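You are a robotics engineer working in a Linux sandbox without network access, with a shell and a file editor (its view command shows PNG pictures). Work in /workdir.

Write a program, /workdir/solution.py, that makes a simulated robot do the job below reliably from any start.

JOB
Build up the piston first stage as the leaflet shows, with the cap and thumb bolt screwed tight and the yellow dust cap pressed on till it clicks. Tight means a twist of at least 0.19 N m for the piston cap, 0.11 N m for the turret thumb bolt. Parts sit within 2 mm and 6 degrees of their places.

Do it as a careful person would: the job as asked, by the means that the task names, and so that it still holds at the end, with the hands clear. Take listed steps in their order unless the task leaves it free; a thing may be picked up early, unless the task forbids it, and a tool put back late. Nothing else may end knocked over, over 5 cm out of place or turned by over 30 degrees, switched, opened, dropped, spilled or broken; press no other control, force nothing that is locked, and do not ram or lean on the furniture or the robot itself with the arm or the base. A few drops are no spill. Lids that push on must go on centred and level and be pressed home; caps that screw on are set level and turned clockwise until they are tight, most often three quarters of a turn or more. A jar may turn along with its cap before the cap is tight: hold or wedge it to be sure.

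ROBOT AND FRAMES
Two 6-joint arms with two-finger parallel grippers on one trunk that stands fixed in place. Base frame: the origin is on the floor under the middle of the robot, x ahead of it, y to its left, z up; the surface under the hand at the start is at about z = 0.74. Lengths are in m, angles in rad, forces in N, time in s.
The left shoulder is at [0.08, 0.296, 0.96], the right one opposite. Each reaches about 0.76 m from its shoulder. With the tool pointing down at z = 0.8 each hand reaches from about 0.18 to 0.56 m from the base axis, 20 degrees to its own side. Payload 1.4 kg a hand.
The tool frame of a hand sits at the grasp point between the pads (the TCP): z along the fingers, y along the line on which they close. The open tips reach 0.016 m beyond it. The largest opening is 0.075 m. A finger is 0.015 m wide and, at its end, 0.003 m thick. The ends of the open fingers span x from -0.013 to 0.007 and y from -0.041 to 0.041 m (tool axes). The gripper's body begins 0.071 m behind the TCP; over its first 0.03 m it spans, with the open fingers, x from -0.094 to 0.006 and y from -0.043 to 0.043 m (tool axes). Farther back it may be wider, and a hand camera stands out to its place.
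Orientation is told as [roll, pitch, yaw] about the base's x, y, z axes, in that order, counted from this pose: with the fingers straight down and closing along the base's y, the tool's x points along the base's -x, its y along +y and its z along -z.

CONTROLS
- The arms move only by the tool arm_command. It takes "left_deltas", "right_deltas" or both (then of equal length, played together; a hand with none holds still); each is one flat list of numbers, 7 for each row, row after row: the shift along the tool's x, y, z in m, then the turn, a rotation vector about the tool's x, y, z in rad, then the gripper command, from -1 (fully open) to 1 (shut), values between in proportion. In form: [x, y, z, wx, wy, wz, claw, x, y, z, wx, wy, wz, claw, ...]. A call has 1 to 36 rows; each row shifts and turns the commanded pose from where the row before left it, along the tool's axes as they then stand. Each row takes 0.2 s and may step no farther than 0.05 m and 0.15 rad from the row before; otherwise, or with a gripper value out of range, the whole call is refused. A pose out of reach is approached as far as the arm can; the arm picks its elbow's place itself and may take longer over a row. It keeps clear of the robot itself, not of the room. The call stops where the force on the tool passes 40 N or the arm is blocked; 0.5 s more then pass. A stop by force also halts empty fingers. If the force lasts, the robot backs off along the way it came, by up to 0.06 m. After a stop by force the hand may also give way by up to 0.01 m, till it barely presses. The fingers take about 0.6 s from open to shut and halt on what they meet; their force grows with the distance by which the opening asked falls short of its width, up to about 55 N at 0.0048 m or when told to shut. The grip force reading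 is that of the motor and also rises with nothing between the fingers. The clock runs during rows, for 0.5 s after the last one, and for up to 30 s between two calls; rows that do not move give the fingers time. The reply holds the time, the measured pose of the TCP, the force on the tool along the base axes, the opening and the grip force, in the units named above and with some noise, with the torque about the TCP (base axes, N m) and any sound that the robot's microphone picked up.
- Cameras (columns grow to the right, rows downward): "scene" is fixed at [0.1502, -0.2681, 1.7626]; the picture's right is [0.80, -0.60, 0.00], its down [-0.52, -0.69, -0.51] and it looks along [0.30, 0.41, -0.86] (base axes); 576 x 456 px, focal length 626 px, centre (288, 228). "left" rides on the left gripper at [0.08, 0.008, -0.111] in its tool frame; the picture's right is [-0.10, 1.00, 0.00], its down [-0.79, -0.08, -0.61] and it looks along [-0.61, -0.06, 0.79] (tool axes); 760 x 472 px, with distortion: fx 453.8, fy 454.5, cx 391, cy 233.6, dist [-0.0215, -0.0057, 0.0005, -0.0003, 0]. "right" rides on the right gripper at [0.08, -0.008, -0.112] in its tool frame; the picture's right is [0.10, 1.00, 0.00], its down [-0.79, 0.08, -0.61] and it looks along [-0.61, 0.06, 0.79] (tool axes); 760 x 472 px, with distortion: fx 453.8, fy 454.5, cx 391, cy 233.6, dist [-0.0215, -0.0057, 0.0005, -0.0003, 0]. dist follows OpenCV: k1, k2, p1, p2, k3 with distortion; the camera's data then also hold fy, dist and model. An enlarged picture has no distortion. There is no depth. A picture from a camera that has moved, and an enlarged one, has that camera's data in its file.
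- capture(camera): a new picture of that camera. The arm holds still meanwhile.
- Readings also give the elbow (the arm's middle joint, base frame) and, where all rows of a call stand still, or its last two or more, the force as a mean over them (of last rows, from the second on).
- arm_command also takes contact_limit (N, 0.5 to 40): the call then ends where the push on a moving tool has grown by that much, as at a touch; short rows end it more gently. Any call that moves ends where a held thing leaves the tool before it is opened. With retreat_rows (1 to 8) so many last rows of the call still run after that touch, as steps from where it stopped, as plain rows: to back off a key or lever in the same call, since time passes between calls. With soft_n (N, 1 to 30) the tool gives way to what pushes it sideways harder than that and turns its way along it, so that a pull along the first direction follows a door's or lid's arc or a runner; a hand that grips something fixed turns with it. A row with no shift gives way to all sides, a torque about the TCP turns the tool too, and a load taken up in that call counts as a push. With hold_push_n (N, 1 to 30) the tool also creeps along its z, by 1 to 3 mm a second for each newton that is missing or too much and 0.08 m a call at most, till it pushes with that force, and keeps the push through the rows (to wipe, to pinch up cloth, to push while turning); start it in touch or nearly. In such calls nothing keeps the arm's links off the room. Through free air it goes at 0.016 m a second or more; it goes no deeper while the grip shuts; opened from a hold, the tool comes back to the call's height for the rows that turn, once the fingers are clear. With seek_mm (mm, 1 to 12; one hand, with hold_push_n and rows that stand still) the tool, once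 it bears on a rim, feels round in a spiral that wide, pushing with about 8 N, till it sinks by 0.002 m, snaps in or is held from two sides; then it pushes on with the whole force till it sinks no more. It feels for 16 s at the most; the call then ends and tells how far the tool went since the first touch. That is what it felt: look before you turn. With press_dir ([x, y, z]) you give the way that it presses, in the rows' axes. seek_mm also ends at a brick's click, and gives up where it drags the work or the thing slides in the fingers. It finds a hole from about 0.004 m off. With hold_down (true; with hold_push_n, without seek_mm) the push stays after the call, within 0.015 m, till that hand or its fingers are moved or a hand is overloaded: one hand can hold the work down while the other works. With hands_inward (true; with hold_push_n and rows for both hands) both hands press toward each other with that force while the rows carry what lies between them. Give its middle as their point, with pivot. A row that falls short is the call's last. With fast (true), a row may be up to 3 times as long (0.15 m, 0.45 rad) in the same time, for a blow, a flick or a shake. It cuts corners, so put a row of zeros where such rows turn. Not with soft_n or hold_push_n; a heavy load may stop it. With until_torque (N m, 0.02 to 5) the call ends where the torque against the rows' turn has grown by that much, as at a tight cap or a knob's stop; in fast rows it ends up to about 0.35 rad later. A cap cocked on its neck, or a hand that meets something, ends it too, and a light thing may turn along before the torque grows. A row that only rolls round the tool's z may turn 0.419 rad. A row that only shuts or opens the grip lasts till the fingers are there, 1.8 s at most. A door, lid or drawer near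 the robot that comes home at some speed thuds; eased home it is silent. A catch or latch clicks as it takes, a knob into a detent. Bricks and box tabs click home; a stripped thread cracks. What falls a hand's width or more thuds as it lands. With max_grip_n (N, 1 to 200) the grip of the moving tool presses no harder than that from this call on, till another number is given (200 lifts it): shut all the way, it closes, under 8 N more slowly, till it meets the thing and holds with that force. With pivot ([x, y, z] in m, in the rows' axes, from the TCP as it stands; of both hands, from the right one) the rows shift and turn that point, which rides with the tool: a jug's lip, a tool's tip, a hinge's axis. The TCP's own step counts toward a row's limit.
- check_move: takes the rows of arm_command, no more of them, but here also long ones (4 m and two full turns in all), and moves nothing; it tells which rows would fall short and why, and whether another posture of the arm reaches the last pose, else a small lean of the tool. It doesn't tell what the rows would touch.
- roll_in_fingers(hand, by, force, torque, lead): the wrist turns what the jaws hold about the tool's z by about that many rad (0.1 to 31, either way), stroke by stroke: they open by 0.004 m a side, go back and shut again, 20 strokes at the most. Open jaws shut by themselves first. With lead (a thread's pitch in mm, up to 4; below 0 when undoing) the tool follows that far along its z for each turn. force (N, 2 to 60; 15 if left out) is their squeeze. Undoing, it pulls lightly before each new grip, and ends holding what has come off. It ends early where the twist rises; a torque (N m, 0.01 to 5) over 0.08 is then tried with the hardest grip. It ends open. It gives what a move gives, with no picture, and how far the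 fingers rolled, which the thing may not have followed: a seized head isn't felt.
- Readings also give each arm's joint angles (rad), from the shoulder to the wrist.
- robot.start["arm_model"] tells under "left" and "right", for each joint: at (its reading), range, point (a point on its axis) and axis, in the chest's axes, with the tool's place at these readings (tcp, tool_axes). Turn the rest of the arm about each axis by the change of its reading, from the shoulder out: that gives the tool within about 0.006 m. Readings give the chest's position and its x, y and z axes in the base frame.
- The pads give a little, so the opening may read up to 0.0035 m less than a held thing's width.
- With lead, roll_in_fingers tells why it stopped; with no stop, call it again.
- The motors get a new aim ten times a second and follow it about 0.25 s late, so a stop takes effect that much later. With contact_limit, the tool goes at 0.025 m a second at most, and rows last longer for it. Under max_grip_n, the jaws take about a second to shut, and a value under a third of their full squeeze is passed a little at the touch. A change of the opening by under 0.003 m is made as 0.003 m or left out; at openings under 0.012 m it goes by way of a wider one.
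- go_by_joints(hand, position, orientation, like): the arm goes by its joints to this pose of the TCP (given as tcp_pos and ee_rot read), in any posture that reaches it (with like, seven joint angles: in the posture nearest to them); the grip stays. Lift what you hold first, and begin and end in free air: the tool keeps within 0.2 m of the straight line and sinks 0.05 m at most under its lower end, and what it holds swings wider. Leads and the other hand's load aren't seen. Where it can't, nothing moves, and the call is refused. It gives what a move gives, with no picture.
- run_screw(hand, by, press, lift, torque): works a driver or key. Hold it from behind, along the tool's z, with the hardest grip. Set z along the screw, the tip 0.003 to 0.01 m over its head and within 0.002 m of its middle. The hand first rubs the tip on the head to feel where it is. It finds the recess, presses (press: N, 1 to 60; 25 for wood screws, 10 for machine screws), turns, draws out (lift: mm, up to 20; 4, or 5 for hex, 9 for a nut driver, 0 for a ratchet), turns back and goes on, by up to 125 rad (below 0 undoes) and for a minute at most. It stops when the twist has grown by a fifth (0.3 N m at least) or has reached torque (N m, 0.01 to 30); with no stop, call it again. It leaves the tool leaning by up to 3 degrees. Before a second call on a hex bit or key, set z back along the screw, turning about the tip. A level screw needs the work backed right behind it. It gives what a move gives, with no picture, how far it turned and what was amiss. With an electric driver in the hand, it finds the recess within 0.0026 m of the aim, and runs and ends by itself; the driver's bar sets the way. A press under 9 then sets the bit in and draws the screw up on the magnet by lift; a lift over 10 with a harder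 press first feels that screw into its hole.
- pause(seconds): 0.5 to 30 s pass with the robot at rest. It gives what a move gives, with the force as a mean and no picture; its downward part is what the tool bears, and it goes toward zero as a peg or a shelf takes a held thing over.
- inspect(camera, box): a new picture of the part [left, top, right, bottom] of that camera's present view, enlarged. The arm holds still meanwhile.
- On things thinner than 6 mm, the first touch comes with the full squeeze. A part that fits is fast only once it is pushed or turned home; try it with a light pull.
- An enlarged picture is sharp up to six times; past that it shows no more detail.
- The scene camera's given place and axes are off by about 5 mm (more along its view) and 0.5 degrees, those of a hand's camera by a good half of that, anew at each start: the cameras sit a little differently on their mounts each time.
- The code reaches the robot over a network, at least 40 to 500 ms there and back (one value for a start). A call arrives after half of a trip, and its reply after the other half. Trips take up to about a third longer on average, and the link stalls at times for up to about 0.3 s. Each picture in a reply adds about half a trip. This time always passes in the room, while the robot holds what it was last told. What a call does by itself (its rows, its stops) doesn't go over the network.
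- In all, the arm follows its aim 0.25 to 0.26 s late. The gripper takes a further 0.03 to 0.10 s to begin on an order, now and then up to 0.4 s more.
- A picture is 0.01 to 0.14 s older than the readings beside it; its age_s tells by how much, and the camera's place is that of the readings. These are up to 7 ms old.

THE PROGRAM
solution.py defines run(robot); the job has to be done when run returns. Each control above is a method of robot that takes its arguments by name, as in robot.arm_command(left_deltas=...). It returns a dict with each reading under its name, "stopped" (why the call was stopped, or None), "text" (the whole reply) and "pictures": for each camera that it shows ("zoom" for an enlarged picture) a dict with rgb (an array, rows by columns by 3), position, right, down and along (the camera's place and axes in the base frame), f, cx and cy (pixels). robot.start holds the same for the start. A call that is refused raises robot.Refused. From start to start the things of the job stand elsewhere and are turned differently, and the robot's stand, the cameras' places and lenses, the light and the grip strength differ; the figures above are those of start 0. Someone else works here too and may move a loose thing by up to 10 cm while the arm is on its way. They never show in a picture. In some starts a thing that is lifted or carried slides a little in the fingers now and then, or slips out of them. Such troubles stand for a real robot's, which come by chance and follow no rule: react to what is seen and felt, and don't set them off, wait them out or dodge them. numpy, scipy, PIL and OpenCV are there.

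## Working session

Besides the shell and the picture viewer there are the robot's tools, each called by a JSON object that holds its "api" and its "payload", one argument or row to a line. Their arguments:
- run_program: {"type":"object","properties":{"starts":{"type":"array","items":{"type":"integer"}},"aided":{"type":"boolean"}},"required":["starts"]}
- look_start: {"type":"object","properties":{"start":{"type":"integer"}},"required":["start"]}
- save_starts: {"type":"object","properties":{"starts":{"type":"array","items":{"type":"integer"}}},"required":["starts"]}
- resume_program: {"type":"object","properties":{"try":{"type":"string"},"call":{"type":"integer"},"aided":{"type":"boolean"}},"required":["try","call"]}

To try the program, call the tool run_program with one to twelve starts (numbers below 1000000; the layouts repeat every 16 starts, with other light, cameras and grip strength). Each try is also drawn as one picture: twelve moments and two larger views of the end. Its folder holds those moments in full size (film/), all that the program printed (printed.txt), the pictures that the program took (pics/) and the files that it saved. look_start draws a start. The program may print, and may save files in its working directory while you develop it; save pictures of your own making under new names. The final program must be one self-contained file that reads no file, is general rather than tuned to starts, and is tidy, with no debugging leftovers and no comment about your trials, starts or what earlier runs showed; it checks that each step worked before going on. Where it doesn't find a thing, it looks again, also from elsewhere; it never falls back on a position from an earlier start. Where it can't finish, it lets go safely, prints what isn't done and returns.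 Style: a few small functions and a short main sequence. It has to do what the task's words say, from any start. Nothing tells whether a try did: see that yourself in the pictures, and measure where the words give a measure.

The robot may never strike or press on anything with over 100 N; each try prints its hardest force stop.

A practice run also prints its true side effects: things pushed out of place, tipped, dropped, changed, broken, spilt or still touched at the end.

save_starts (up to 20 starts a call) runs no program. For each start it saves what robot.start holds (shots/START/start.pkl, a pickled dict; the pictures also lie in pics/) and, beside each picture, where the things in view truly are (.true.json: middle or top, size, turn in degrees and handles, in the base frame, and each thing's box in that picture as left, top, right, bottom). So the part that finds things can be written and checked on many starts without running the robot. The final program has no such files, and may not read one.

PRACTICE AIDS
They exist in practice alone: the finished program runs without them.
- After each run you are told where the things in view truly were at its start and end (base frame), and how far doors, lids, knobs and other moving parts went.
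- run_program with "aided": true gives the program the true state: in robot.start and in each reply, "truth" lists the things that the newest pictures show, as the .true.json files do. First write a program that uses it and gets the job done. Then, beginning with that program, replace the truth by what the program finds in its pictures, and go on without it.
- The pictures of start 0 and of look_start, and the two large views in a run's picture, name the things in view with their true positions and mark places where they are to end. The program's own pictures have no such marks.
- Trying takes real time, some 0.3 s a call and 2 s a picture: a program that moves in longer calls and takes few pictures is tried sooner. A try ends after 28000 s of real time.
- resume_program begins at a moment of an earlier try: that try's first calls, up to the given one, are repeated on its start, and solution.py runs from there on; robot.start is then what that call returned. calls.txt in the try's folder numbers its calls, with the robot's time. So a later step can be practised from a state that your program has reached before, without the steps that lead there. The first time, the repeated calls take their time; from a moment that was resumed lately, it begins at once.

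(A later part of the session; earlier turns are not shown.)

```bash
cd /workdir/dev/src; cat c_vision.py
```

```text
# ---------------------------------------------------------------- pictures

def camera_pose(picture):
    axes = Rotation.from_matrix(np.c_[picture['right'], picture['down'], picture['along']]).as_matrix()
    return frame(axes, picture['position'])


class View:
    """An enlarged picture, the pose of its camera and the hands that may hide something in it."""

    def __init__(self, picture, pose, hands):
        self.rgb, self.pose, self.hands = picture['rgb'], pose, hands
        self.focal, self.centre = picture['f'], np.array([picture['cx'], picture['cy']]) - 0.5
        self.size = np.array(self.rgb.shape[1::-1])
        smooth = cv2.GaussianBlur(16 * np.sqrt(self.rgb.astype(np.float32) + 8), (0, 0), 1.1)
        self.slopes = [cv2.Sobel(smooth, cv2.CV_32F, k, 1 - k, scale=1 / 8) for k in (1, 0)]
        self.maps = {}

    def pixels(self, points):
        local = apply(inv(self.pose), points)
        return self.centre + self.focal * local[..., :2] / np.maximum(local[..., 2:], 0.01)

    def scale(self, point):
        """Pixels per metre at a point."""
        return self.focal / max(apply(inv(self.pose), point)[2], 0.05)

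    def sees(self, points, things):
        pixels = self.pixels(points)
        seen = ((pixels > 3) & (pixels < self.size - 4)).all(-1)
        rays = unit(self.pose[:3, 3] - points)
        steps = np.linspace(0.7, 15, 56) ** 2 * MM
        steps = steps[steps < norm(self.pose[:3, 3] - points.mean(0)) - 0.04, None]
        line, spread = points.mean(0) + rays.mean(0) * steps, norm(points - points.mean(0), axis=1).max() + MM
        for thing in [*things, *self.hands]:
            near = norm(line - thing.pose[:3, 3], axis=1).min() < thing.solid.size + spread
            if near and thing.distance(line).min() < spread:
                seen[seen] = thing.distance(points[seen, None] + rays[seen, None] * steps).min(1) > -0.1 * MM
        return seen

    def outline(self, things, others=(), grain=False, spacing=6):
        """The visible outline of things: place, direction and weight of its points."""
        rows = []
        for thing in things:
            local = thing.solid.outline(apply(inv(thing.pose), self.pose[:3, 3]),
                                        spacing / self.scale(thing.pose[:3, 3]))
            local = local[(local[:, 6] != 0) if grain else (local[:, 6] > 0)]
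            rows.append(np.c_[apply(thing.pose, local[:, :3]), local[:, 3:6] @ thing.pose[:3, :3].T, abs(local[:, 6])])
        rows = np.vstack(rows)
        rows = rows[self.sees(rows[:, :3], [*things, *others])]
        if len(rows) < 6:
            return np.array([[*things[0].pose[:3, 3], *Z, 0]])
        pixels = self.pixels(rows[:, :3])
        crowd = np.exp(-2.5 * ((pixels[:, None] - pixels) ** 2).sum(2) / spacing ** 2) @ rows[:, 6]
        rows[:, 6] /= np.maximum(crowd / 1.5, 1)
        return rows

    def silhouette(self, points):
        """The mask of the pixels that the hull of these points covers."""
        corners = cv2.convexHull(np.clip(self.pixels(points), -9999, 9999).astype(np.int32))
        return cv2.fillConvexPoly(np.zeros(self.size[::-1], np.uint8), corners, 1)

    def clutter(self, thing):
        """How much of a band round a thing shows edges."""
        gap, outside = 0.002 * self.scale(thing.pose[:3, 3]), 1 - self.silhouette(thing.rims())
        band = np.abs(cv2.distanceTransform(outside, cv2.DIST_L2, 3) - 1.2 * gap - 2) < 0.8 * gap
        power = np.maximum(np.sqrt(sum((slope[band] ** 2).sum(1) for slope in self.slopes)) - 2, 0)
        return (power / (power + 3)).sum() / max(band.sum(), 1)

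    def normals(self, points, directions):
        pixels = self.pixels(points)
        return pixels, unit(self.pixels(points + 1e-4 * directions) - pixels)[:, ::-1] * [1, -1]

    def nearest_edges(self, pixels, normals, width):
        """For each pixel, how far along its normal the likeliest edge lies, and how likely that is."""
        steps = np.arange(-int(3 * width) - 2, int(3 * width) + 3)
        where = (pixels[:, None] + steps[:, None] * normals[:, None]).astype(np.float32)
        gx, gy = (cv2.remap(slope, where, None, cv2.INTER_LINEAR) for slope in self.slopes)
        nx, ny = normals.T[:, :, None, None]
        across, along = norm(gx * nx + gy * ny, axis=2), norm(gx * ny - gy * nx, axis=2)
        a, b, c = across[:, :-2], across[:, 1:-1], across[:, 2:]
        power = np.maximum(b - 2 * along[:, 1:-1] - 0.6, 0) * (b >= a) * (b > c)
        offset = steps[1:-1] + 0.5 * (a - c) / np.minimum(a - 2 * b + c, -1e-6) * (power > 0)
        likely = power / (power + 2) * np.exp(-0.5 * (offset / width) ** 2)
        best = np.arange(len(pixels)), likely.argmax(1)
        return offset[best], likely[best]

    def edge_maps(self, cell):
        """Edge strength in eight directions, over cells of that many pixels."""
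        if cell not in self.maps:
            gx, gy = self.slopes
            xx, xy, yy = (gx * gx).sum(2), (gx * gy).sum(2), (gy * gy).sum(2)
            power = np.maximum(np.sqrt(np.hypot(xx - yy, 2 * xy)) - 0.8, 0)
            angle = np.arctan2(2 * xy, xx - yy)
            maps = []
            for k in range(8):
                edges = power / (power + 2) * np.maximum(np.cos(angle - k * np.pi / 4), 0) ** 3
                edges = cv2.dilate(edges.astype(np.float32), np.ones((cell | 1, cell | 1), np.uint8))
                edges = cv2.resize(edges, None, fx=1 / cell, fy=1 / cell, interpolation=cv2.INTER_AREA)
                maps.append(np.pad(edges - 0.5 * cv2.blur(edges, (9, 9)), 1))
            self.maps[cell] = np.array(maps)
        return self.maps[cell]


def move(things, motion):
    for thing in things:
        thing.pose = motion @ thing.pose


@dataclass
class Sight:
    """Things to be found in a view, and others that may hide them.

    Each row of freedom is a shift and a turn by which they may be off. Sights that are taken together move by
    the same mix of their rows.
    """
    view: View
    things: list
    others: list
    freedom: np.ndarray

    def outline(self, motion=frame(), **options):
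        return self.view.outline([Thing(thing.solid, motion @ thing.pose) for thing in self.things], self.others,
                                 **options)

    def scale(self):
        return self.view.scale(self.things[0].pose[:3, 3])


def freedom(shifts, turns=0.0, axes=np.eye(3)):
    """Rows for shifts along three axes and for turns about them."""
    return np.kron(np.eye(2), axes[:3, :3].T) * np.r_[np.ones(3) * shifts, np.ones(3) * turns][:, None]


def search(*sights, steps=20):
    """The shift of the first sight's things with which the most outline lies on edges, and its score."""
    spans = norm(sights[0].freedom[:, :3], axis=1)
    step = np.clip(spans.max() * sights[0].scale() / steps, 2, 12) / sights[0].scale()
    mixes = [np.arange(-int(span / step), int(span / step) + 1) * step / max(span, step) for span in spans]
    mixes = np.stack(np.meshgrid(*mixes), -1).reshape(-1, len(spans))
    scores = -0.002 * norm(mixes, axis=1)
    for sight in sights:
        rows, view, cell = sight.outline(grain=True), sight.view, int(np.clip(round(step * sight.scale()), 2, 12))
        rows = rows[::1 + len(rows) // 160]
        maps, (_, normals) = view.edge_maps(cell), view.normals(rows[:, :3], rows[:, 3:6])
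        layer = np.round(np.arctan2(normals[:, 1], normals[:, 0]) * 8 / np.pi).astype(int) % 8
        points, shifts = apply(inv(view.pose), rows[:, :3]), mixes @ sight.freedom[:, :3] @ view.pose[:3, :3]
        x, y, depth = np.float32(shifts.T)[:, :, None] + np.float32(points.T)[:, None]
        row, column = (np.clip(side / depth * float(view.focal / cell) + float(centre), 0, size - 1).astype(int)
                       for side, centre, size in zip((y, x), (view.centre[::-1] + 0.5) / cell + 1, maps.shape[1:]))
        scores += maps[layer, row, column] @ rows[:, 6] / max(rows[:, 6].sum(), 15)
    return shift(mixes[scores.argmax()] @ sights[0].freedom[:, :3]), scores.max() / len(sights)


def fit(width, *sights, least=15):
    """For each sight, the motion that lays its outline on edges up to about width pixels away.

    Also gives the share of each outline, or of that least number of its points, that then lies on an edge.
    """
    centre, mix = sights[0].things[0].pose[:3, 3], np.zeros(len(sights[0].freedom))
    motions = [frame()] * len(sights)
    for k, width in enumerate(np.r_[np.geomspace(width, 1.2, 8), 1.2]):
        if k in (0, 4):
            outlines = [(sight.outline(motion), inv(motion)) for sight, motion in zip(sights, motions)]
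        normal, target, scores = np.eye(len(mix)), -mix, []
        for sight, motion, (rows, back) in zip(sights, motions, outlines):
            view, points = sight.view, apply(motion @ back, rows[:, :3])
            pixels, normals = view.normals(points, rows[:, 3:6] @ (motion @ back)[:3, :3].T)
            offset, likely = view.nearest_edges(pixels, normals, width)
            slope = np.stack([((view.pixels(points + 1e-5 * axis) - pixels) * normals).sum(1) * 1e5
                              for axis in (X, Y, Z)], 1)
            slope = np.c_[slope, np.cross(points - apply(motion, centre), slope)] @ sight.freedom.T
            weight = likely * rows[:, 6] / (2 * width) ** 2
            normal, target = normal + slope.T @ (weight[:, None] * slope), target + slope.T @ (weight * offset)
            scores.append(likely @ rows[:, 6] / max(rows[:, 6].sum(), least))
        mix = mix + np.linalg.solve(normal, target)
        motions = [shift(state[:3]) @ turn(state[3:], centre) for state in (mix @ s.freedom for s in sights)]
    return motions, scores


def register(view, things, others, reach, tilt):
    """Corrects the view's camera pose by things whose places are known."""
    view.pose = inv(search(Sight(view, things, others, freedom([reach, reach, 0], 0, view.pose)))[0]) @ view.pose
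    sight = Sight(view, things, others, freedom(reach, tilt))
    for width in (np.clip(reach * sight.scale() / 5, 5, 20), 4):
        (motion,), (score,) = fit(width, sight, least=100)
        view.pose = inv(motion) @ view.pose
    return score
```

```bash
cd /workdir/dev/src; cat d_arm.py
```

```text
# ---------------------------------------------------------------- arms

DOWN = np.diag([-1.0, 1, -1])
OPEN = 0.075
UPPER_ARM, FOREARM, WRIST, REACH = 0.264, np.array([0.245, 0, 0.06]), 0.074, np.array([0.044, 0, 0.1663])
LIMITS = np.array([[-2.0, -1.4, 0.7, -1.52, -1.45, -1.98], [2.0, 2.0, 2.95, 1.52, 1.45, 1.98]])
FRICTION = np.array([[-4, -20, -13, -12, -11, -9], [4, 13, 14, 9, 11, 9]]) * 0.001
MIDDLE = np.array([0, 0.5, 1.4, 1.0, 0, 0])
MODEL_SLACK = np.array([0.05] * 6 + [0.015] * 6 + [0.012, 0.012, 0.005])


def forward(q):
    """The tool's pose, seen from the shoulder's foot, for swing, shoulder, elbow, wrist pitch, wrist yaw and roll."""
    upper, fore, wrist = (rot(angle * Y) for angle in np.cumsum(q[1:4] - [0, np.pi / 2, np.pi / 2]))
    axes = wrist @ rot(q[4] * X) @ rot(q[5] * Z) @ DOWN
    origin = 0.02 * X + UPPER_ARM * upper[:, 2] + fore @ FOREARM - WRIST * wrist[:, 2] + axes @ REACH
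    return frame(rot(q[0] * Z)) @ frame(axes, origin)


def backward(poses):
    """The joint angles for a pose or for many; not-a-number beyond the arm's length."""
    x, y, z = np.moveaxis(poses[..., :3, 3] - poses[..., :3, :3] @ REACH, -1, 0)
    heading, axes = np.arctan2(y, x), np.moveaxis(poses[..., :3, :3] @ DOWN, (-2, -1), (0, 1))
    across = np.cos(heading) * axes[1] - np.sin(heading) * axes[0]
    pitch = np.arctan2(np.cos(heading) * axes[0, 2] + np.sin(heading) * axes[1, 2], axes[2, 2])
    out, up, length = np.hypot(x, y) - 0.02 + WRIST * np.sin(pitch), z + WRIST * np.cos(pitch), norm(FOREARM)
    cosine = (out ** 2 + up ** 2 - UPPER_ARM ** 2 - length ** 2) / (2 * UPPER_ARM * length)
    bend = np.arccos(np.where(np.abs(cosine) < 1, cosine, np.nan))
    shoulder = np.arctan2(out, up) - np.arctan2(length * np.sin(bend), UPPER_ARM + length * cosine)
    elbow = bend + np.arctan2(FOREARM[2], FOREARM[0])
    return np.stack([heading, shoulder, elbow, pitch + np.pi - shoulder - elbow,
                     np.arcsin(np.clip(-across[2], -1, 1)), np.arctan2(across[0], across[1])], -1)


def margin(q):
    """How far joint angles are from the nearest limit."""
    return np.nan_to_num(np.minimum(q - LIMITS[0], LIMITS[1] - q).min(-1), nan=-1)


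def rows_between(a, b, length, angle):
    """In how many steps of that length and angle the tool gets from one pose to another."""
    return max(norm(b[:3, 3] - a[:3, 3]) / length, norm(rotvec(inv(a) @ b)) / angle)


class Camera:
    def __init__(self, robot, name):
        self.robot, self.name, self.lens = robot, name, robot.start['pictures'][name]
        self.mount = camera_pose(self.lens)

    def camera(self):
        return self.mount

    def picture(self, point, span):
        """An enlarged picture that shows about span metres round a point."""
        size = np.array(self.lens['rgb'].shape[1::-1])
        x, y, depth = apply(inv(self.camera()), point)
        zoom = np.clip(size[1] * depth / (self.lens['f'] * span), 1.02, 6)
        half = size / zoom / 2
        middle = [self.lens['cx'], self.lens['cy']] + self.lens['f'] * np.array([x, y]) / max(depth, 0.01)
        middle = np.clip(middle, half + 1, size - half - 1)
        box = np.r_[middle - half, middle + half].tolist()
        return self.robot.inspect(camera=self.name, box=box)['pictures']['zoom']


class Arm(Camera):
    """An arm and its camera. Joint angles are the motors' readings; pose() corrects them by what was seen."""

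    def __init__(self, robot, name, side):
        super().__init__(robot, name)
        self.side, self.foot = side, shift([0.06, 0.3 * side, 0.96])
        self.base, self.errors, self.sightings = frame(), np.zeros(15), []
        self.read(robot.start)
        self.mount = inv(self.pose()) @ self.mount
        self.aim, self.sag, self.asked, self.load = self.q, np.zeros(6), OPEN, None

    def read(self, reply):
        axes = Rotation.from_euler('xyz', reply[self.name + '_ee_rot']).as_matrix() @ DOWN
        self.q = backward(inv(self.foot) @ frame(axes, reply[self.name + '_tcp_pos']))
        self.gap = reply[self.name + '_grip_width']

    def pose(self, q=None, errors=None):
        q, errors = self.q if q is None else q, self.errors if errors is None else errors
        return self.base @ self.foot @ shift(errors[12:]) @ forward(q + errors[:6] + errors[6:12] * (q - MIDDLE))

    def joints(self, pose):
        true = backward(inv(self.base @ self.foot @ shift(self.errors[12:])) @ pose)
        return MIDDLE + (true - self.errors[:6] - MIDDLE) / (1 + self.errors[6:12])

    def camera(self):
        return self.pose() @ self.mount

    def hand(self):
        return Thing(Gripper(self.gap), self.pose())

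    def learn(self, camera, point):
        """Refits the arm's errors, given where its camera truly was while it looked at a point."""
        tool = camera @ inv(self.mount)
        self.sightings = [old for old in self.sightings if np.abs(old[0] - self.q).max() > 0.15]
        self.sightings.append((self.q, tool, point))

        def misses(errors):
            wrong = [(self.pose(q, errors) @ inv(tool), point) for q, tool, point in self.sightings]
            rows = [np.r_[(apply(w, point) - point) / MM, rotvec(w) / 0.006] for w, point in wrong]
            return np.concatenate([*rows, 2 * rows[-1], errors / MODEL_SLACK])

        self.errors = least_squares(misses, self.errors, x_scale=MODEL_SLACK, max_nfev=5).x

    def order(self, control, **arguments):
        try:
            reply = control(**arguments)
        except self.robot.Refused as refusal:
            raise NoWay(f'the {self.name} arm refused: {refusal}') from refusal
        self.read(reply)
        return reply

    def jump(self, q):
        """Goes by the joints to these angles, which also settles where the motors aim."""
        pose = self.foot @ forward(q)
        angles = Rotation.from_matrix(pose[:3, :3] @ DOWN).as_euler('xyz')
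        self.order(self.robot.go_by_joints, hand=self.name, position=pose[:3, 3].tolist(), orientation=angles.tolist())
        self.aim = q

    def play(self, aims, **options):
        """Sends the motors through these aims, a row each at the least. Returns the last reply."""
        rows, commands = [], [forward(self.aim)]
        for start, end in zip([self.aim, *aims], aims):
            poses = [forward(q) for q in np.linspace(start, end, 5)]
            count = 1 + int(4 * max(rows_between(a, b, 0.045, 0.14) for a, b in zip(poses, poses[1:])))
            for aim in np.linspace(start, end, count + 1)[1:]:
                step = inv(commands[-1]) @ forward(aim)
                rows.append(np.round([*step[:3, 3], *rotvec(step), 1 - 2 * self.asked / OPEN], 4))
                commands.append(commands[-1] @ frame(rot(rows[-1][3:6]), rows[-1][:3]))
        for first in range(0, len(rows), 36):
            deltas = {self.name + '_deltas': np.ravel(rows[first:first + 36]).tolist()}
            reply = self.order(self.robot.arm_command, **deltas, **options)
            self.aim = self.q if reply['stopped'] else backward(commands[min(first + 36, len(rows))])
            if reply['stopped']:
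                raise Stopped(reply['stopped'])
            if 'out of reach' in reply['text']:
                self.jump(self.q)
                raise Stopped(f'the {self.name} arm fell short')
        return reply

    def lag(self, rising):
        """By how much each joint trails its aim while its angle rises or falls."""
        return np.where(rising, FRICTION[1], FRICTION[0]) + self.sag

    def follow(self, path, **options):
        """Follows joint angles, with aims that lead them by the lag."""
        aims, last, lag = [], self.q, self.aim - self.q
        for q in path:
            moves = np.abs(q - last) > 0.002
            lag, last = np.where(moves, self.lag(q > last), lag), np.where(moves, q, last)
            aims.append(last + lag)
        return self.play(aims, **options)

    def line(self, goal, step):
        """The joint angles along a straight line to a pose."""
        start = self.pose()
        count = 1 + int(rows_between(start, goal, step, 0.08))
        motion, angle = goal[:3, 3] - start[:3, 3], rotvec(inv(start) @ goal)
        path = self.joints(np.array([shift(share * motion) @ start @ turn(share * angle)
                                     for share in np.linspace(0, 1, count + 1)[1:]]))
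        if margin(path).min() < -0.03:
            raise NoWay(f'the {self.name} arm cannot reach there')
        return path

    def slide(self, goal, step=0.01):
        self.follow(self.line(goal, step))

    def settle(self, goal, way, within):
        """Comes up to a pose along a way, with every joint moving, and again if it rests farther beside the line."""
        q = self.line(goal, 1)[-1]
        back = self.joints(shift(-0.008 * way) @ goal) - q
        rising = back < -0.001
        back += np.where(rising, -1, 1) * [0.006, 0.008, 0.008, 0.008, 0.012, 0.012]
        for gain, slack in ((0.4, 1), (0.3, 1), (0.25, 1.3), (0.2, 1.6), (0.2, 2), (0.2, 3)):
            start, end = q + back + self.lag(~rising), q + self.lag(rising)
            self.play([start, start] + [end + share * (start - end) for share in (0.65, 0.35, 0.12, 0)])
            self.sag = np.clip(self.sag + gain * (q - self.q), -0.07, 0.07)
            miss = self.pose()[:3, 3] - goal[:3, 3]
            if norm(miss - 0.8 * (miss @ way) * way) < slack * within:
                break

    def creep(self, motion, push=0.005):
        """Goes on the way it came, with aims at most that far beyond the goal. Gives by how much it falls short."""
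        way, goal, lag, beyond = unit(motion), shift(motion) @ self.pose(), self.aim - self.q, 0
        self.play(self.line(goal, 0.003) + lag)
        while (short := (goal - self.pose())[:3, 3] @ way) > 0.001 and beyond < push:
            beyond = min(beyond + max(short, 0.002), push)
            self.play([self.joints(shift(beyond * way) @ goal) + lag])
        return short

    def grip(self, gap, force=None):
        self.asked = np.clip(gap, 0, OPEN)
        return self.play([self.aim], **({'max_grip_n': force} if force else {}))
```

```bash
cd /workdir/dev/src; cat e_cell.py f_plan.py
```

```text
# ---------------------------------------------------------------- the work place

class Cell:
    """The robot, and what is known about the things round it."""

    def __init__(self, robot):
        self.scene, self.arms = Camera(robot, 'scene'), [Arm(robot, 'left', 1), Arm(robot, 'right', -1)]
        column = Turned((0, -200), (55, -200), (55, 120), (0, 120))
        self.trunk = [Thing(Block((-400, -450, 0), (170, 450, 874)), frame())]
        self.trunk += [Thing(column, arm.foot) for arm in self.arms]
        self.stack, self.loose = list(BODY), {}

    def set_origin(self, point):
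        """Puts the site frame's origin at this point of the frame used so far."""
        back = shift(-np.array(point))
        move(self.trunk, back)
        self.scene.mount = back @ self.scene.mount
        for arm in self.arms:
            arm.base = back @ arm.base

    def other(self, arm):
        return self.arms[arm is self.arms[0]]

    def look(self, eye, point, span):
        picture = eye.picture(np.array(point), span)
        return View(picture, eye.camera(), [arm.hand() for arm in self.arms])

    def things(self, but=None):
        return [thing for thing in (*self.stack, *FIXTURES, *self.loose.values()) if thing is not but]

    def room(self, poses, probes, but=None):
        """For each pose of a hand, how far its probes are from the nearest obstacle."""
        points = apply_each(poses, probes[:, :3])
        radii, room = np.broadcast_to(probes[:, 3], points.shape[:2]), points[..., 2] + 0.011
        for thing in (BOARD, LEAFLET, *self.trunk):
            room = np.minimum(room, thing.distance(points))
        for thing in self.things(but):
            near = norm(points - thing.pose[:3, 3], axis=-1) < thing.solid.size + radii + 0.04
            room[near] = np.minimum(room[near], thing.distance(points[near]))
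        return (room - radii).min(1)

    def elbow_room(self, arm, poses, probes):
        """The same, with the other hand as one of the obstacles."""
        other = self.other(arm).hand()
        spines = apply_each(poses, Gripper.SPINE)[:, :, None] - apply(other.pose, Gripper.SPINE)
        return np.min([self.room(poses, probes), norm(spines, axis=-1).min((1, 2)) - 0.16,
                       (other.distance(apply_each(poses, probes[:, :3])) - probes[:, 3]).min(1) - 0.03], axis=0)


def strain(arm, poses):
    """A cost that grows toward the joints' limits."""
    spare = margin(arm.joints(poses))
    return np.where(spare > 0, np.exp(-np.abs(spare) / 0.1), np.inf)


def raised(arm, q, height):
    """Joint angles with the hand at that height at least: straight above if it gets there, else by the shoulder."""
    lift = max(height - arm.pose(q)[2, 3], 0)
    above = arm.joints(shift(lift * Z) @ arm.pose(q))
    return above if margin(above) > 0 else np.clip(q + lift / norm(forward(q)[:2, 3]) * np.array([0, -1, 0, 1, 0, 0]), *LIMITS)


def travel(cell, arm, goal):
    """Takes the hand to a pose by its joints, as low as the obstacles allow."""
    start, end, routes, probes = arm.q, arm.joints(goal), [], Gripper(arm.gap).probes(arm.load)
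    if margin(end) < -0.03:
        raise NoWay(f'the {arm.name} arm cannot reach there')
    for height in (-1, 0.06, 0.1, 0.14, 0.18, 0.22, 0.27, 0.33):
        corners = [start, raised(arm, start, height), raised(arm, end, height), end]
        path = np.vstack([np.linspace(a, b, 2 + int(rows_between(forward(a), forward(b), 0.03, 0.11)))[1:]
                          for a, b in zip(corners, corners[1:]) if np.abs(a - b).max() > 0.001] or [end])
        fine = np.vstack([path, (path[1:] + path[:-1]) / 2])
        room = cell.elbow_room(arm, np.array([arm.pose(q) for q in fine]), probes)
        routes.append((np.exp(-room / 0.006).sum() + 0.01 * len(path), room.min(), path))
    _, room, path = min(routes, key=lambda route: route[0])
    if room < min(cell.elbow_room(arm, arm.pose()[None], probes)[0], 0) - 0.003:
        raise NoWay(f'no free way for the {arm.name} arm')
    arm.follow([*path[:-1], (path[-1] * 3 + path[max(len(path) - 2, 0)]) / 4, path[-1]])


def parking(arm):
    return np.array([0.45 * arm.side, -0.15, 1.75, 1.35, 0, 0])


def park(cell, arm):
    if np.abs(arm.q - parking(arm)).max() > 0.1:
        travel(cell, arm, arm.pose(parking(arm)))


def look_from(cell, arm, point, distance, heading, pitch):
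    """Takes a camera to where it looks at a point, with the hand about so turned from the arm's line and so pitched."""
    bearing = np.arctan2(*(point - (arm.base @ arm.foot)[:3, 3])[1::-1])
    yaw, tilt, scale = np.mgrid[-1.6:1.61:0.2, -0.36:1.11:0.16, 0.85:1.2:0.15].reshape(3, -1)
    poses = np.tile(frame(), (len(yaw), 1, 1))
    poses[:, :3, :3] = Rotation.from_euler('yz', np.c_[-tilt, bearing + yaw]).as_matrix() @ DOWN
    ray = np.outer(scale * distance, rot(-0.45 * Y) @ Z) + arm.mount[:3, 3]
    poses[:, :3, 3] = point - np.einsum('nij,nj->ni', poses[:, :3, :3], ray)
    costs = strain(arm, poses) + (yaw - heading) ** 2 + 2 * (tilt - pitch) ** 2 + 4 * (scale - 1) ** 2
    best = np.flatnonzero(np.isfinite(costs))
    costs = costs[best] + np.exp((0.03 - cell.elbow_room(arm, poses[best], Gripper(OPEN).probes())) / 0.01)
    for pose in poses[best[np.argsort(costs)[:30:3]]]:
        with suppress(NoWay):
            return travel(cell, arm, pose)
    raise NoWay(f'the {arm.name} camera cannot get to a view')


def calibrate(cell, arm):
    """Finds where the camera sits on the hand, and how the arm's readings differ from its true poses."""
    middle, seen = 0.05 * Z, 0
    for heading, pitch in ((0, 0.5), (-0.8, 0.2), (-0.4, 0.9), (0.5, 0.1), (0.9, 0.7), (0, 0.2), (0.4, 0.6)):
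        look_from(cell, arm, middle, 0.27 if seen else 0.33, heading * arm.side, pitch)
        if not seen:
            view = cell.look(arm, arm.pose()[:3, 3], 0.07)
            fingers, view.hands = [arm.hand()], []
            motion, _ = search(Sight(view, fingers, [], freedom([0.012, 0.012, 0.02], 0, view.pose)), steps=7)
            view.pose = inv(motion) @ view.pose
            (motion,), (score,) = fit(10, Sight(view, fingers, [], freedom(0.004, 0.005)))
            if score < 0.55:
                continue
            arm.mount = inv(motion @ arm.pose()) @ view.pose
        view = cell.look(arm, middle, 0.16 if seen else 0.22)
        if register(view, BODY, [], *((0.02, 0.04) if seen else (0.055, 0.08))) > 0.3:
            arm.learn(view.pose, 0.08 * Z)
            seen += 1
        if seen == 5:
            break
    if seen < 3:
        raise Trouble(f'the {arm.name} camera did not find the body')
    park(cell, arm)


def set_up(robot):
    """Finds the body and calibrates both arms on it."""
    cell = Cell(robot)
    cell.set_origin((0.455, 0, 0.751))
    view = View(cell.scene.lens, cell.scene.mount, [arm.hand() for arm in cell.arms])
    cell.set_origin(search(Sight(view, [*BODY, BOARD], [], freedom([0.16, 0.16, 0])))[0][:3, 3])
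    for arm in cell.arms:
        arm.jump(parking(arm))
    for arm in cell.arms:
        calibrate(cell, arm)
    return cell


# ---------------------------------------------------------------- parts and grasps

SPINS = np.array([turn(angle * Z) for angle in np.arange(0, 360, 15) * DEG])


class Part:
    """A loose part. All lengths are given in mm.

    levels: where along the axis of its place it first meets the stack, where it enters its fit, where it is let go,
    the highest at which it then counts as in place, and where it is home.
    grips: for each, its height on the part, the radius there, how far the finger tips reach beyond it, and a cost.
    tilts: the angles at which its axis may rest; it is put down at one of the first two.
    hue: its colour, on a scale of 180, or None if it is white, black or bare steel.
    """

    def __init__(self, name, levels, grips, tilts, hue=None, squeeze=30, two_ended=False, axis=frame()):
        self.name, self.solid, self.hue, self.squeeze, self.axis = name, SHAPES[name], hue, squeeze, axis
        self.two_ended, self.tilts = two_ended, np.array(tilts) * DEG
        self.clear, self.entry, self.free, self.rest, self.home = np.array(levels) * MM
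        self.middle, self.gap, self.out = self.solid.height / 2 * Z, 2 * self.solid.radius + 0.017, axis[:3, 2]
        self.flip, self.away = turn(np.pi * Y, self.middle), max(self.clear + 0.016 - self.free, 0.03) * self.out
        grasps = [(shift(height * MM * Z) @ frame(rot(-lean * Y) @ DOWN)
                   @ shift(-MM * np.array([1 + 2.5 * np.sin(lean), 0, 15.5 - depth])), 2 * radius * MM, cost)
                  for height, radius, depth, cost in grips for lean in np.arange(-180, 180, 7.5) * DEG]
        grasps = [(grasp, width, cost) for grasp, width, cost in grasps
                  if Gripper(width + 0.002).distance(apply(inv(grasp), self.solid.rims)).min() > 0]
        self.grasps, self.widths, self.costs = map(np.array, zip(*grasps))

    def at(self, level):
        return self.axis @ shift(level * Z)

    def level(self, pose):
        return (pose - self.axis)[:3, 3] @ self.out


PARTS = SEAT, SHIM, SPRING, PISTON, CAP, WASHER, TURRET, BOLT, DUST = [
    Part('seat', (86, 86, 80, 76.5, 58), [(13, 5.9, 4, 0), (15, 5.9, 2.7, 0.7)], (0, 90), two_ended=True),
    Part('shim', (86, 86, 82, 80, 78), [(1.5, 14.55, 2.7, 0), (3, 14.55, 2.5, 1)], (0, 0, 25), hue=0, two_ended=True),
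    Part('spring', (86, 86, 81.5, 83, 81), [(18, 13.5, 7, 0)], (0, 90), two_ended=True),
    Part('piston', (109, 86, 75, 76, 74), [(40, 16.45, 5, 0), (20, 5.9, 5, 0.3)], (0, 73, 180), hue=20),
    Part('cap', (119, 119, 76, 75, 68.3), [(45, 21.4, 10, 0), (33, 21.4, 10, 0)], (0, 90), squeeze=45),
    Part('washer', (150.3, 150.3, 132, 127.3, 125.3), [(1.5, 16.85, 2.7, 0), (3, 16.85, 2.5, 1)], (0, 0, 25), hue=110,
         two_ended=True),
    Part('turret', (150.3, 150.3, 129.5, 130.3, 128.3), [(13, 18.9, 6, 0)], (0, 90, 25)),
    Part('bolt', (150.3, 150.3, 144, 146.5, 137.7), [(19.5, 12.55, 4, 0)], (0, 90, 51, 180)),
    Part('dust', (52.7, 52.7, 42, 45.5, 38.8), [(13, 14.2, 5, 0)], (0, 90, 25, 180), hue=24, squeeze=20, axis=INLET),
]


def holds(cell, arm, part, grasps, pose, away=0.04 * Z):
    """For each spin about the axis of the part at a pose, and each of these grasps: the hand's pose and a cost."""
    poses = pose @ SPINS[:, None] @ grasps
    costs = strain(arm, poses) + strain(arm, shift(away) @ poses) + 0.6 * (1 + poses[..., 2, 2])
    probes = Gripper(part.gap).probes()
    costs[(poses[..., 2, :3] @ probes[:, :3].T + poses[..., 2, 3:] - probes[:, 3]).min(-1) < -0.012] = np.inf
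    for offset in (0 * Z, away):
        left = np.isfinite(costs)
        room = cell.room(shift(offset) @ poses[left], probes, but=cell.loose.get(part))
        costs[left] += np.where(room > -0.004, np.exp(-room / 0.003) + 3 * (room < -0.0005), np.inf)
    return poses, costs


def best_hold(cell, arm, part, grasp, pose, away=0.04 * Z):
    """The hand's pose, seen from the part, with the spin that suits this pose of the part best."""
    poses, costs = holds(cell, arm, part, grasp, pose, away)
    if np.isinf(costs.min()):
        raise NoWay(f'the {arm.name} hand has no room with the {part.name}')
    return inv(pose) @ poses[costs.argmin(), 0]


def resting(part, tilt, heading, middle):
    """The pose of the part, so tilted toward a heading, lowered onto what lies under its middle."""
    pose = frame(rot(heading * Z) @ rot(tilt * Y), (*middle[:2], 0)) @ shift(-part.middle)
    rims = Thing(part.solid, pose).rims()
    ground = np.full(len(rims), -0.011)
    for thing in (BOARD, PLATE, *FIXTURES):
        under = thing.distance(rims * [1, 1, 0] + (thing.solid.height - MM) * Z) < 0
        ground[under] = np.maximum(ground[under], thing.solid.height)
    return shift((ground - rims[:, 2]).max() * Z) @ pose


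def rests(cell, part):
    """The ways in which the part can be put down on the most open spots of the board."""
    grid = np.mgrid[-0.125:0.07:0.01, -0.24:0.241:0.01, 0.002:0.003].reshape(3, -1).T
    room = np.min([np.minimum(thing.distance(grid), thing.distance(grid + 0.04 * Z))
                   for thing in cell.things(but=cell.loose.get(part))] + [inland(grid) + 0.01], axis=0)
    spots = []
    while room.max() > part.solid.size / 2 + 0.004 and len(spots) < 5:
        spots.append(grid[room.argmax()])
        room[norm(grid - spots[-1], axis=1) < 0.1] = 0
    return [(tilt, heading, spot) for spot in spots for tilt in set(part.tilts[:2])
            for heading in np.arange(0, 360 if tilt else 1, 45) * DEG]


def inland(points):
    """How far within the board's edge points are."""
    return np.minimum(points - BOARD.solid.low, BOARD.solid.high - points)[..., :2].min(-1)


@dataclass
class Transfer:
    """One arm takes the part by a grasp and brings it to a pose on the board, or to its place if that is None."""
    cost: float
    arm: Arm
    grasp: int
    source: np.ndarray
    target: np.ndarray


def plan(cell, part, shunned, direct):
    """The first transfer of the cheapest way to the part's place, with up to two rests on the board.

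    shunned holds an extra cost for each arm and grasp.
    """
    def table(pose, *away):
        return np.array([holds(cell, arm, part, part.grasps, pose, *away)[1].min(0) + part.costs for arm in cell.arms])

    def best(costs, target):
        end, arm, grasp = np.unravel_index(costs.argmin(), costs.shape)
        return Transfer(costs.min(), cell.arms[arm], grasp, ends[end], target)

    pose = cell.loose[part].pose
    ends = [pose, pose @ part.flip][:1 + part.two_ended]
    start = np.array([table(end) + 0.1 * (end[2, 2] < -0.5) for end in ends]) + shunned
    goal = table(part.at(part.free), part.away)
    options = [best(start + goal + (0 if direct else np.inf), None)]
    if options[0].cost > 1.5:
        stops = rests(cell, part)
        tables = np.array([table(resting(part, *stop)) for stop in stops]) + 0.6
        last = (tables + goal).min((1, 2))
        onward = np.minimum(last, ((tables[:, None] + tables).min((2, 3)) + last).min(1))
        for (tilt, heading, spot), costs, rest in zip(stops, tables, onward):
            options.append(best(start + costs + rest, resting(part, tilt, heading, spot)))
            if tilt and pose[2, 2] < -0.5:
                early = resting(part, tilt + 22 * DEG, heading, spot)
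                options.append(best(start + table(early) + rest + 1.5, early))
    choice = min(options, key=lambda option: option.cost)
    if np.isinf(choice.cost):
        del cell.loose[part]
        raise Trouble(f'no way to take hold of the {part.name}')
    return choice
```

```bash
cd /workdir/dev/src; cat g_find.py h_work.py
```

```text
# ---------------------------------------------------------------- finding the loose parts

def guesses(part, view, point):
    """The poses in which the part may rest with its middle on the line of sight to a point."""
    ray, poses = point - view.pose[:3, 3], {}
    for tilt in set(part.tilts):
        step = min(0.01 / part.solid.height, 0.35) / max(np.sin(tilt), 0.01)
        for heading in np.arange(0, np.pi if part.two_ended and tilt > 1 else 2 * np.pi, step):
            for height in (-0.005, 0.015, 0.035):
                pose = resting(part, tilt, heading, point + ray * (height - point[2]) / ray[2])
                middle = apply(pose, part.middle)
                pose = shift(point + ray * (middle - point)[2] / ray[2] - middle) @ pose
                poses[tilt, heading, round(middle[2] / 0.006)] = pose
    return list(poses.values())


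def refine(view, part, pose, others):
    """Fits the pose of a loose part to a view. Gives how well it then matches, and the pose."""
    tilt = 0.003 if abs(pose[2, 2]) > 0.995 else 0.02
    slack, trials = freedom([0.004, 0.004, 0.0012], [tilt, tilt, 0.2]), []
    away = unit((pose - view.pose)[:3, 3] * [1, 1, 0])
    for offset in np.array([0 * X, away, -away, pose[:3, 2], -pose[:3, 2]])[:3 if abs(pose[2, 2]) > 0.7 else 5]:
        trial = Thing(part.solid, shift(0.0035 * offset) @ pose)
        for width in (7, 3):
            (motion,), (score,) = fit(width, Sight(view, [trial], others, slack))
            move([trial], motion)
        sunk = -min(thing.distance(trial.rims()).min() for thing in (BOARD, *others))
        trials.append((score - view.clutter(trial) - 30 * max(sunk - 0.003, 0), trial.pose))
    return max(trials, key=lambda trial: trial[0])


def recognise(view, part, poses, others, reach):
    """The best fit of the part to a view, from any of these poses and up to that far beside them."""
    sights = (Sight(view, [Thing(part.solid, pose)], others, freedom([reach, reach, 0])) for pose in poses)
    motions, scores = zip(*map(search, sights))
    fits = {k: refine(view, part, motions[k] @ poses[k], others) for k in np.argsort(scores)[-4:]}
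    return fits[max(fits, key=lambda k: fits[k][0] + 2 * scores[k])]


def disc(radius):
    return cv2.getStructuringElement(cv2.MORPH_ELLIPSE, (2 * radius + 1,) * 2)


class Overview:
    """A wide view, laid flat on the board in cells of 2 mm, and the cells in which something stands."""

    PLACES = np.stack(np.meshgrid(np.arange(-230, 150, 2), np.arange(-380, 480, 2), 0, indexing='ij'), -1)[:, :, 0] * MM

    def __init__(self, view):
        self.view, self.where = view, view.pixels(self.PLACES).astype(np.float32)
        flat = self.flat(cv2.GaussianBlur(view.rgb, (0, 0), 0.9))
        self.hue, saturation, _ = np.moveaxis(cv2.cvtColor(flat, cv2.COLOR_RGB2HSV).astype(int), -1, 0)
        self.vivid = saturation > 120
        fingers = [apply(hand.pose, side) for hand in view.hands for probes in [hand.solid.probes()[:-9, :3]]
                   for side in np.array_split(probes, 2)]
        self.shown = (cv2.erode(self.flat(np.ones(view.size[::-1], np.uint8)), disc(2)) > 0) & ~self.covered(fingers, 3)
        edges = 0
        for axis, run in enumerate(((1, 35), (35, 1))):
            slope = norm(np.gradient(16 * np.sqrt(flat + 8.0), axis=axis), axis=2) * self.shown
            lines = cv2.morphologyEx(cv2.dilate(slope, disc(1)), cv2.MORPH_OPEN, np.ones(run, np.uint8))
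            edges = np.hypot(edges, np.maximum(slope - 1.5 * lines, 0))
        self.edges = edges > 5

    def flat(self, picture):
        return cv2.remap(picture, self.where, None, cv2.INTER_LINEAR)

    def covered(self, hulls, spare):
        """The cells behind the hulls of these sets of points, and so many round them."""
        mask = np.max([self.view.silhouette(points) for points in hulls], axis=0)
        return cv2.dilate(self.flat(mask), disc(spare)) > 0

    def blobs(self, things):
        """For each cell, how deep (m) it lies within something that is none of these things."""
        known = self.covered([thing.rims() for thing in things], 3)
        known |= self.covered([thing.rims() for thing in FIXTURES], 2) & ~self.vivid
        mask = cv2.morphologyEx(np.uint8((self.edges | self.vivid) & self.shown & ~known), cv2.MORPH_CLOSE, disc(3))
        return cv2.distanceTransform(np.uint8(binary_fill_holes(mask)), cv2.DIST_L2, 3) * 0.002

    def may_be(self, part, point):
        """Whether the colours round a point suit the part."""
        near = norm(self.PLACES - point, axis=-1) < 0.014
        if part.hue is None:
            return self.vivid[near].mean() < 0.3
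        return (self.vivid & (np.abs((self.hue - part.hue + 90) % 180 - 90) < 8))[near].mean() > 0.1


def look_over(cell, arm, missing, middle):
    """Looks closer at each unknown thing in the hand's view, and notes those that are missing parts."""
    overview, tried = Overview(cell.look(arm, middle, 1)), 0
    while missing:
        depth = overview.blobs([*cell.stack, *cell.loose.values()]) * (tried == 0)
        if depth.max() < 0.005:
            break
        point = Overview.PLACES[np.unravel_index(depth.argmax(), depth.shape)]
        tried = tried + (norm(Overview.PLACES - point, axis=-1) < depth.max() + 0.012)
        parts = [part for part in missing if overview.may_be(part, point) and depth.max() > 0.25 * part.solid.radius]
        if parts:
            view = cell.look(arm, point, 0.06 + 2.5 * depth.max())
            fits = {part: recognise(view, part, guesses(part, view, point), cell.things(), 0.02) for part in parts}
            part = max(fits, key=lambda part: fits[part][0])
            if fits[part][0] > 0.2:
                cell.loose[part] = Thing(part.solid, fits[part][1])
                missing.remove(part)


def survey(cell, parts):
    """Looks over the board and the table round it, from one station after another, till these parts are found."""
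    missing = list(parts)
    for x, y, heading in ((-0.06, 0.2, 0), (-0.06, -0.17, 0), (0.04, -0.11, -0.7), (0.04, 0.11, -0.7), (-0.13, 0.06, -0.5),
                          (-0.06, 0.33, 0.3), (-0.06, -0.3, 0.3), (-0.13, -0.06, -0.5), (0.07, 0.03, -1), (0.07, -0.03, -1)):
        arm, middle = cell.arms[y < 0], np.array([x, y, 0])
        if missing:
            with suppress(NoWay):
                park(cell, cell.other(arm))
                look_from(cell, arm, middle, 0.33, heading * arm.side, 0.15)
                look_over(cell, arm, missing, middle)


# ---------------------------------------------------------------- taking and placing

def onto(pose, target):
    """The least motion that lays a pose's origin and axis on the target's."""
    return shift((target - pose)[:3, 3]) @ turn(swing(pose[:3, 2], target[:3, 2]), pose[:3, 3])


def recheck(cell, arm, part, reach):
    """Looks whether a loose part lies about as it is thought to, and corrects its pose."""
    thing = cell.loose[part]
    middle, axis = apply(thing.pose, part.middle), thing.pose[:3, 2]
    view = cell.look(arm, middle, max(1.3 * part.solid.size + 2.5 * reach, 0.06))
    poses = [thing.pose] + (guesses(part, view, middle) if reach > 0.01 else [])
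    score, pose = recognise(view, part, poses, cell.things(but=thing), reach)
    if score < 0.1:
        del cell.loose[part]
        raise Trouble(f'the {part.name} is not where it was')
    if part.two_ended and pose[:3, 2] @ axis < 0:
        pose = pose @ part.flip
    move([thing], onto(thing.pose, pose))
    if pose[:3, 2] @ axis < np.cos(15 * DEG):
        raise Trouble(f'the {part.name} lies at another angle')


def pick(cell, part, transfer):
    arm, thing = transfer.arm, cell.loose[part]
    thing.pose = transfer.source
    hold = best_hold(cell, arm, part, part.grasps[transfer.grasp], thing.pose)
    closing = (thing.pose @ hold)[:3, 1]
    up = unit(Z - closing * closing[2])
    park(cell, cell.other(arm))
    arm.grip(part.gap)
    travel(cell, arm, shift(0.04 * up) @ thing.pose @ hold)
    recheck(cell, arm, part, 0.016)
    arm.settle(shift(0.014 * up) @ thing.pose @ hold, -up, 0.002)
    recheck(cell, arm, part, 0.005)
    if norm(np.cross((thing.pose @ hold - arm.pose())[:3, 3], up)) > 0.0015:
        arm.settle(shift(0.014 * up) @ thing.pose @ hold, -up, 0.001)
    arm.creep((thing.pose @ hold - arm.pose())[:3, 3] @ up * up, 0.002)
    arm.grip(0, part.squeeze)
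    if not -0.004 < arm.gap - part.widths[transfer.grasp] < 0.003:
        let_go(arm, part, up)
        raise Trouble(f'the fingers missed the {part.name}')
    arm.load = Thing(part.solid, inv(hold))
    del cell.loose[part]
    arm.slide(shift(0.04 * Z) @ arm.pose())


def check_held(arm, part):
    if arm.gap < part.widths.min() - 0.005:
        raise Trouble(f'the {part.name} has slipped out')


def let_go(arm, part, way):
    """Opens the fingers and draws them back clear of the part."""
    arm.grip(part.gap)
    arm.load = None
    with suppress(NoWay):
        arm.slide(shift(0.03 * way) @ arm.pose())


def set_down(cell, arm, part, target):
    goal = target @ best_hold(cell, arm, part, inv(arm.load.pose), target)
    travel(cell, arm, shift(0.03 * Z) @ goal)
    arm.settle(shift(0.01 * Z) @ goal, -Z, 0.003)
    check_held(arm, part)
    arm.creep((goal[2, 3] - arm.pose()[2, 3] - 0.002) * Z)
    cell.loose[part] = Thing(part.solid, shift((goal - arm.pose())[2, 3] * Z) @ arm.pose() @ arm.load.pose)
    let_go(arm, part, Z)


def put_away(cell, arm, part):
    """Frees a hand after a mishap: what it still holds goes back on the board."""
    if arm.gap < 0.005:
        return let_go(arm, part, Z)
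    off = inv(part.axis) @ arm.pose() @ arm.load.pose
    if norm(off[:2, 3]) < 0.03:
        with suppress(NoWay):
            arm.slide(shift(max(part.clear + 0.015 - off[2, 3], 0) * part.out) @ arm.pose())
    targets = [resting(part, *stop) for stop in rests(cell, part)]
    costs = [holds(cell, arm, part, inv(arm.load.pose), target)[1].min() for target in targets]
    set_down(cell, arm, part, targets[np.argmin(costs)])


def side_view(cell, arm, point, hiding):
    """A view of the stack round a point, with its camera's pose corrected by the stack."""
    for attempt in range(3):
        if attempt > 1:
            look_from(cell, arm, point, 0.3, -np.copysign(0.8, arm.q[5]), 0.3)
        view = cell.look(arm, point, 0.14)
        if register(view, cell.stack, hiding, 0.006 * (1 + attempt), 0.012) > 0.3:
            return view
    raise Trouble(f'the {arm.name} camera does not see the body')


def fit_held(own, side, held, stack, tool, width):
    """Fits a held thing and both cameras to both views. Gives a score, the thing's pose in the hand's old place,
    and the motion of the hand."""
    of_load, of_hand, of_side = (np.kron(axis[:, None], rows) for axis, rows in zip((X, Y, Z), (
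        freedom([0.001, 0.0003, 0.001], [0.005, 0.02, 0.005], tool), freedom(0.002, 0.005), freedom(0.001, 0.003))))
    motions, scores = fit(width, Sight(own, [held], stack, of_load), Sight(own, stack, [held], -of_hand),
                          Sight(side, [held], stack, of_load + of_hand - of_side), Sight(side, stack, [held], -of_side))
    return (scores[0] + scores[2]) / 2, motions[0] @ held.pose, inv(motions[1])


def watch(cell, arm, part, first=False):
    """The true pose of the part in this arm's hand, where it may have slid or swung, from both hands' views."""
    check_held(arm, part)
    held = Thing(part.solid, arm.pose() @ arm.load.pose)
    point = apply(held.pose, -0.015 * Z)
    side, own = side_view(cell, cell.other(arm), point, [held]), cell.look(arm, point, 0.14)
    side.hands, hand = own.hands, own.hands[cell.arms.index(arm)]
    if first:
        motion, _ = search(Sight(own, cell.stack, [held], freedom([0.005, 0.005, 0], 0, own.pose)))
        move([hand, own, held], inv(motion))
        move([hand, own, held], inv(fit(8, Sight(own, cell.stack, [held], freedom(0.002, 0.005)))[0][0]))
    best = fit_held(own, side, held, cell.stack, hand.pose, 4)
    for angle in (0, 0.12, -0.12, 0.25, -0.25):
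        if best[0] > 0.42 and (angle or not first):
            break
        trial = Thing(part.solid, hand.pose @ turn(angle * Y, 0.012 * Z) @ arm.load.pose)
        slides = freedom([0.007, 0.0015, 0.007], 0, hand.pose)
        move([trial], search(*(Sight(view, [trial], cell.stack, slides) for view in (own, side)), steps=7)[0])
        other = fit_held(own, side, trial, cell.stack, hand.pose, 6)
        best = other if other[0] > best[0] + 0.02 + 0.2 * abs(angle) else best
    score, pose, motion = best
    if score < 0.25:
        raise Trouble(f'the {part.name} is not seen in the fingers')
    arm.load.pose = inv(hand.pose) @ pose
    arm.learn(motion @ own.pose, pose[:3, 3])
    return motion @ pose


def line_up(cell, arm, part, pose):
    """Brings the held part onto the axis of its place, just before its fit. Gives its pose there."""
    goal = part.at(part.entry + 0.003)
    for slack in (1, 1, 1.2, 1.5, 2):
        arm.settle(onto(pose, goal) @ arm.pose(), -part.out, 0.0006)
        pose = watch(cell, arm, part)
        off = inv(goal) @ pose
        if norm(off[:2, 3]) < 0.0008 * slack and abs(off[2, 3]) < 0.0025 and norm(off[:2, 2]) < 0.025 * slack:
            break
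    return pose


def push_in(cell, arm, part, pose):
    """Moves the held part into its fit, first a little way. Gives its pose where it ends."""
    for level in sorted({max(part.entry - 0.006, part.free - 0.001), part.free - 0.001}, reverse=True):
        arm.creep((level - part.level(pose)) * part.out)
        pose = watch(cell, arm, part)
        if part.level(pose) > level + 0.004:
            break
    return pose


def insert(cell, arm, part):
    """Brings the held part into its place, as far as the level at which it is let go."""
    hold = best_hold(cell, arm, part, inv(arm.load.pose), part.at(part.free), part.away)
    travel(cell, arm, part.at(part.clear + 0.014) @ hold)
    look_from(cell, cell.other(arm), part.at(part.clear)[:3, 3], 0.3, 0, 0.3)
    pose = watch(cell, arm, part, first=True)
    for _ in range(5):
        pose = push_in(cell, arm, part, line_up(cell, arm, part, pose))
        if part.level(pose) < min(part.free + 0.003, part.entry - 0.0015):
            return let_go(arm, part, part.out)
        arm.slide(shift((part.entry + 0.006 - part.level(pose)) * part.out) @ arm.pose(), 0.004)
        pose = watch(cell, arm, part)
    raise Trouble(f'the {part.name} does not go in')


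def seen_at_place(cell, arm, part):
    """The level at which this arm's camera sees the part on the axis of its place, and how well it matches."""
    view = side_view(cell, arm, part.at(part.free)[:3, 3], [Thing(part.solid, part.at(part.home))])
    thing, reach = Thing(part.solid, part.at((part.home + part.entry) / 2)), (part.entry - part.home) / 2 + 0.002
    move([thing], search(Sight(view, [thing], cell.stack, freedom([0, 0, reach], 0, part.axis)))[0])
    (motion,), (score,) = fit(4, Sight(view, [thing], cell.stack, freedom([0.0003, 0.0003, 0.002], 0.01, part.axis)))
    return part.level(motion @ thing.pose), score


def is_in_place(cell, part):
    """Whether the part is down in its place; then it joins the stack. Seen stuck higher up, it is noted as loose."""
    for arm in cell.arms:
        with suppress(Trouble):
            level, score = seen_at_place(cell, arm, part)
            if level < part.rest and score > 0.3:
                break
            if score > 0.4:
                cell.loose[part] = Thing(part.solid, part.at(level))
    else:
        if part is not SEAT or part in cell.loose:  # the bore hides the seat from most views
            return False
    cell.loose.pop(part, None)
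    cell.stack.append(Thing(part.solid, part.at(level if part in (CAP, BOLT, DUST) else part.home)))
    return True
```

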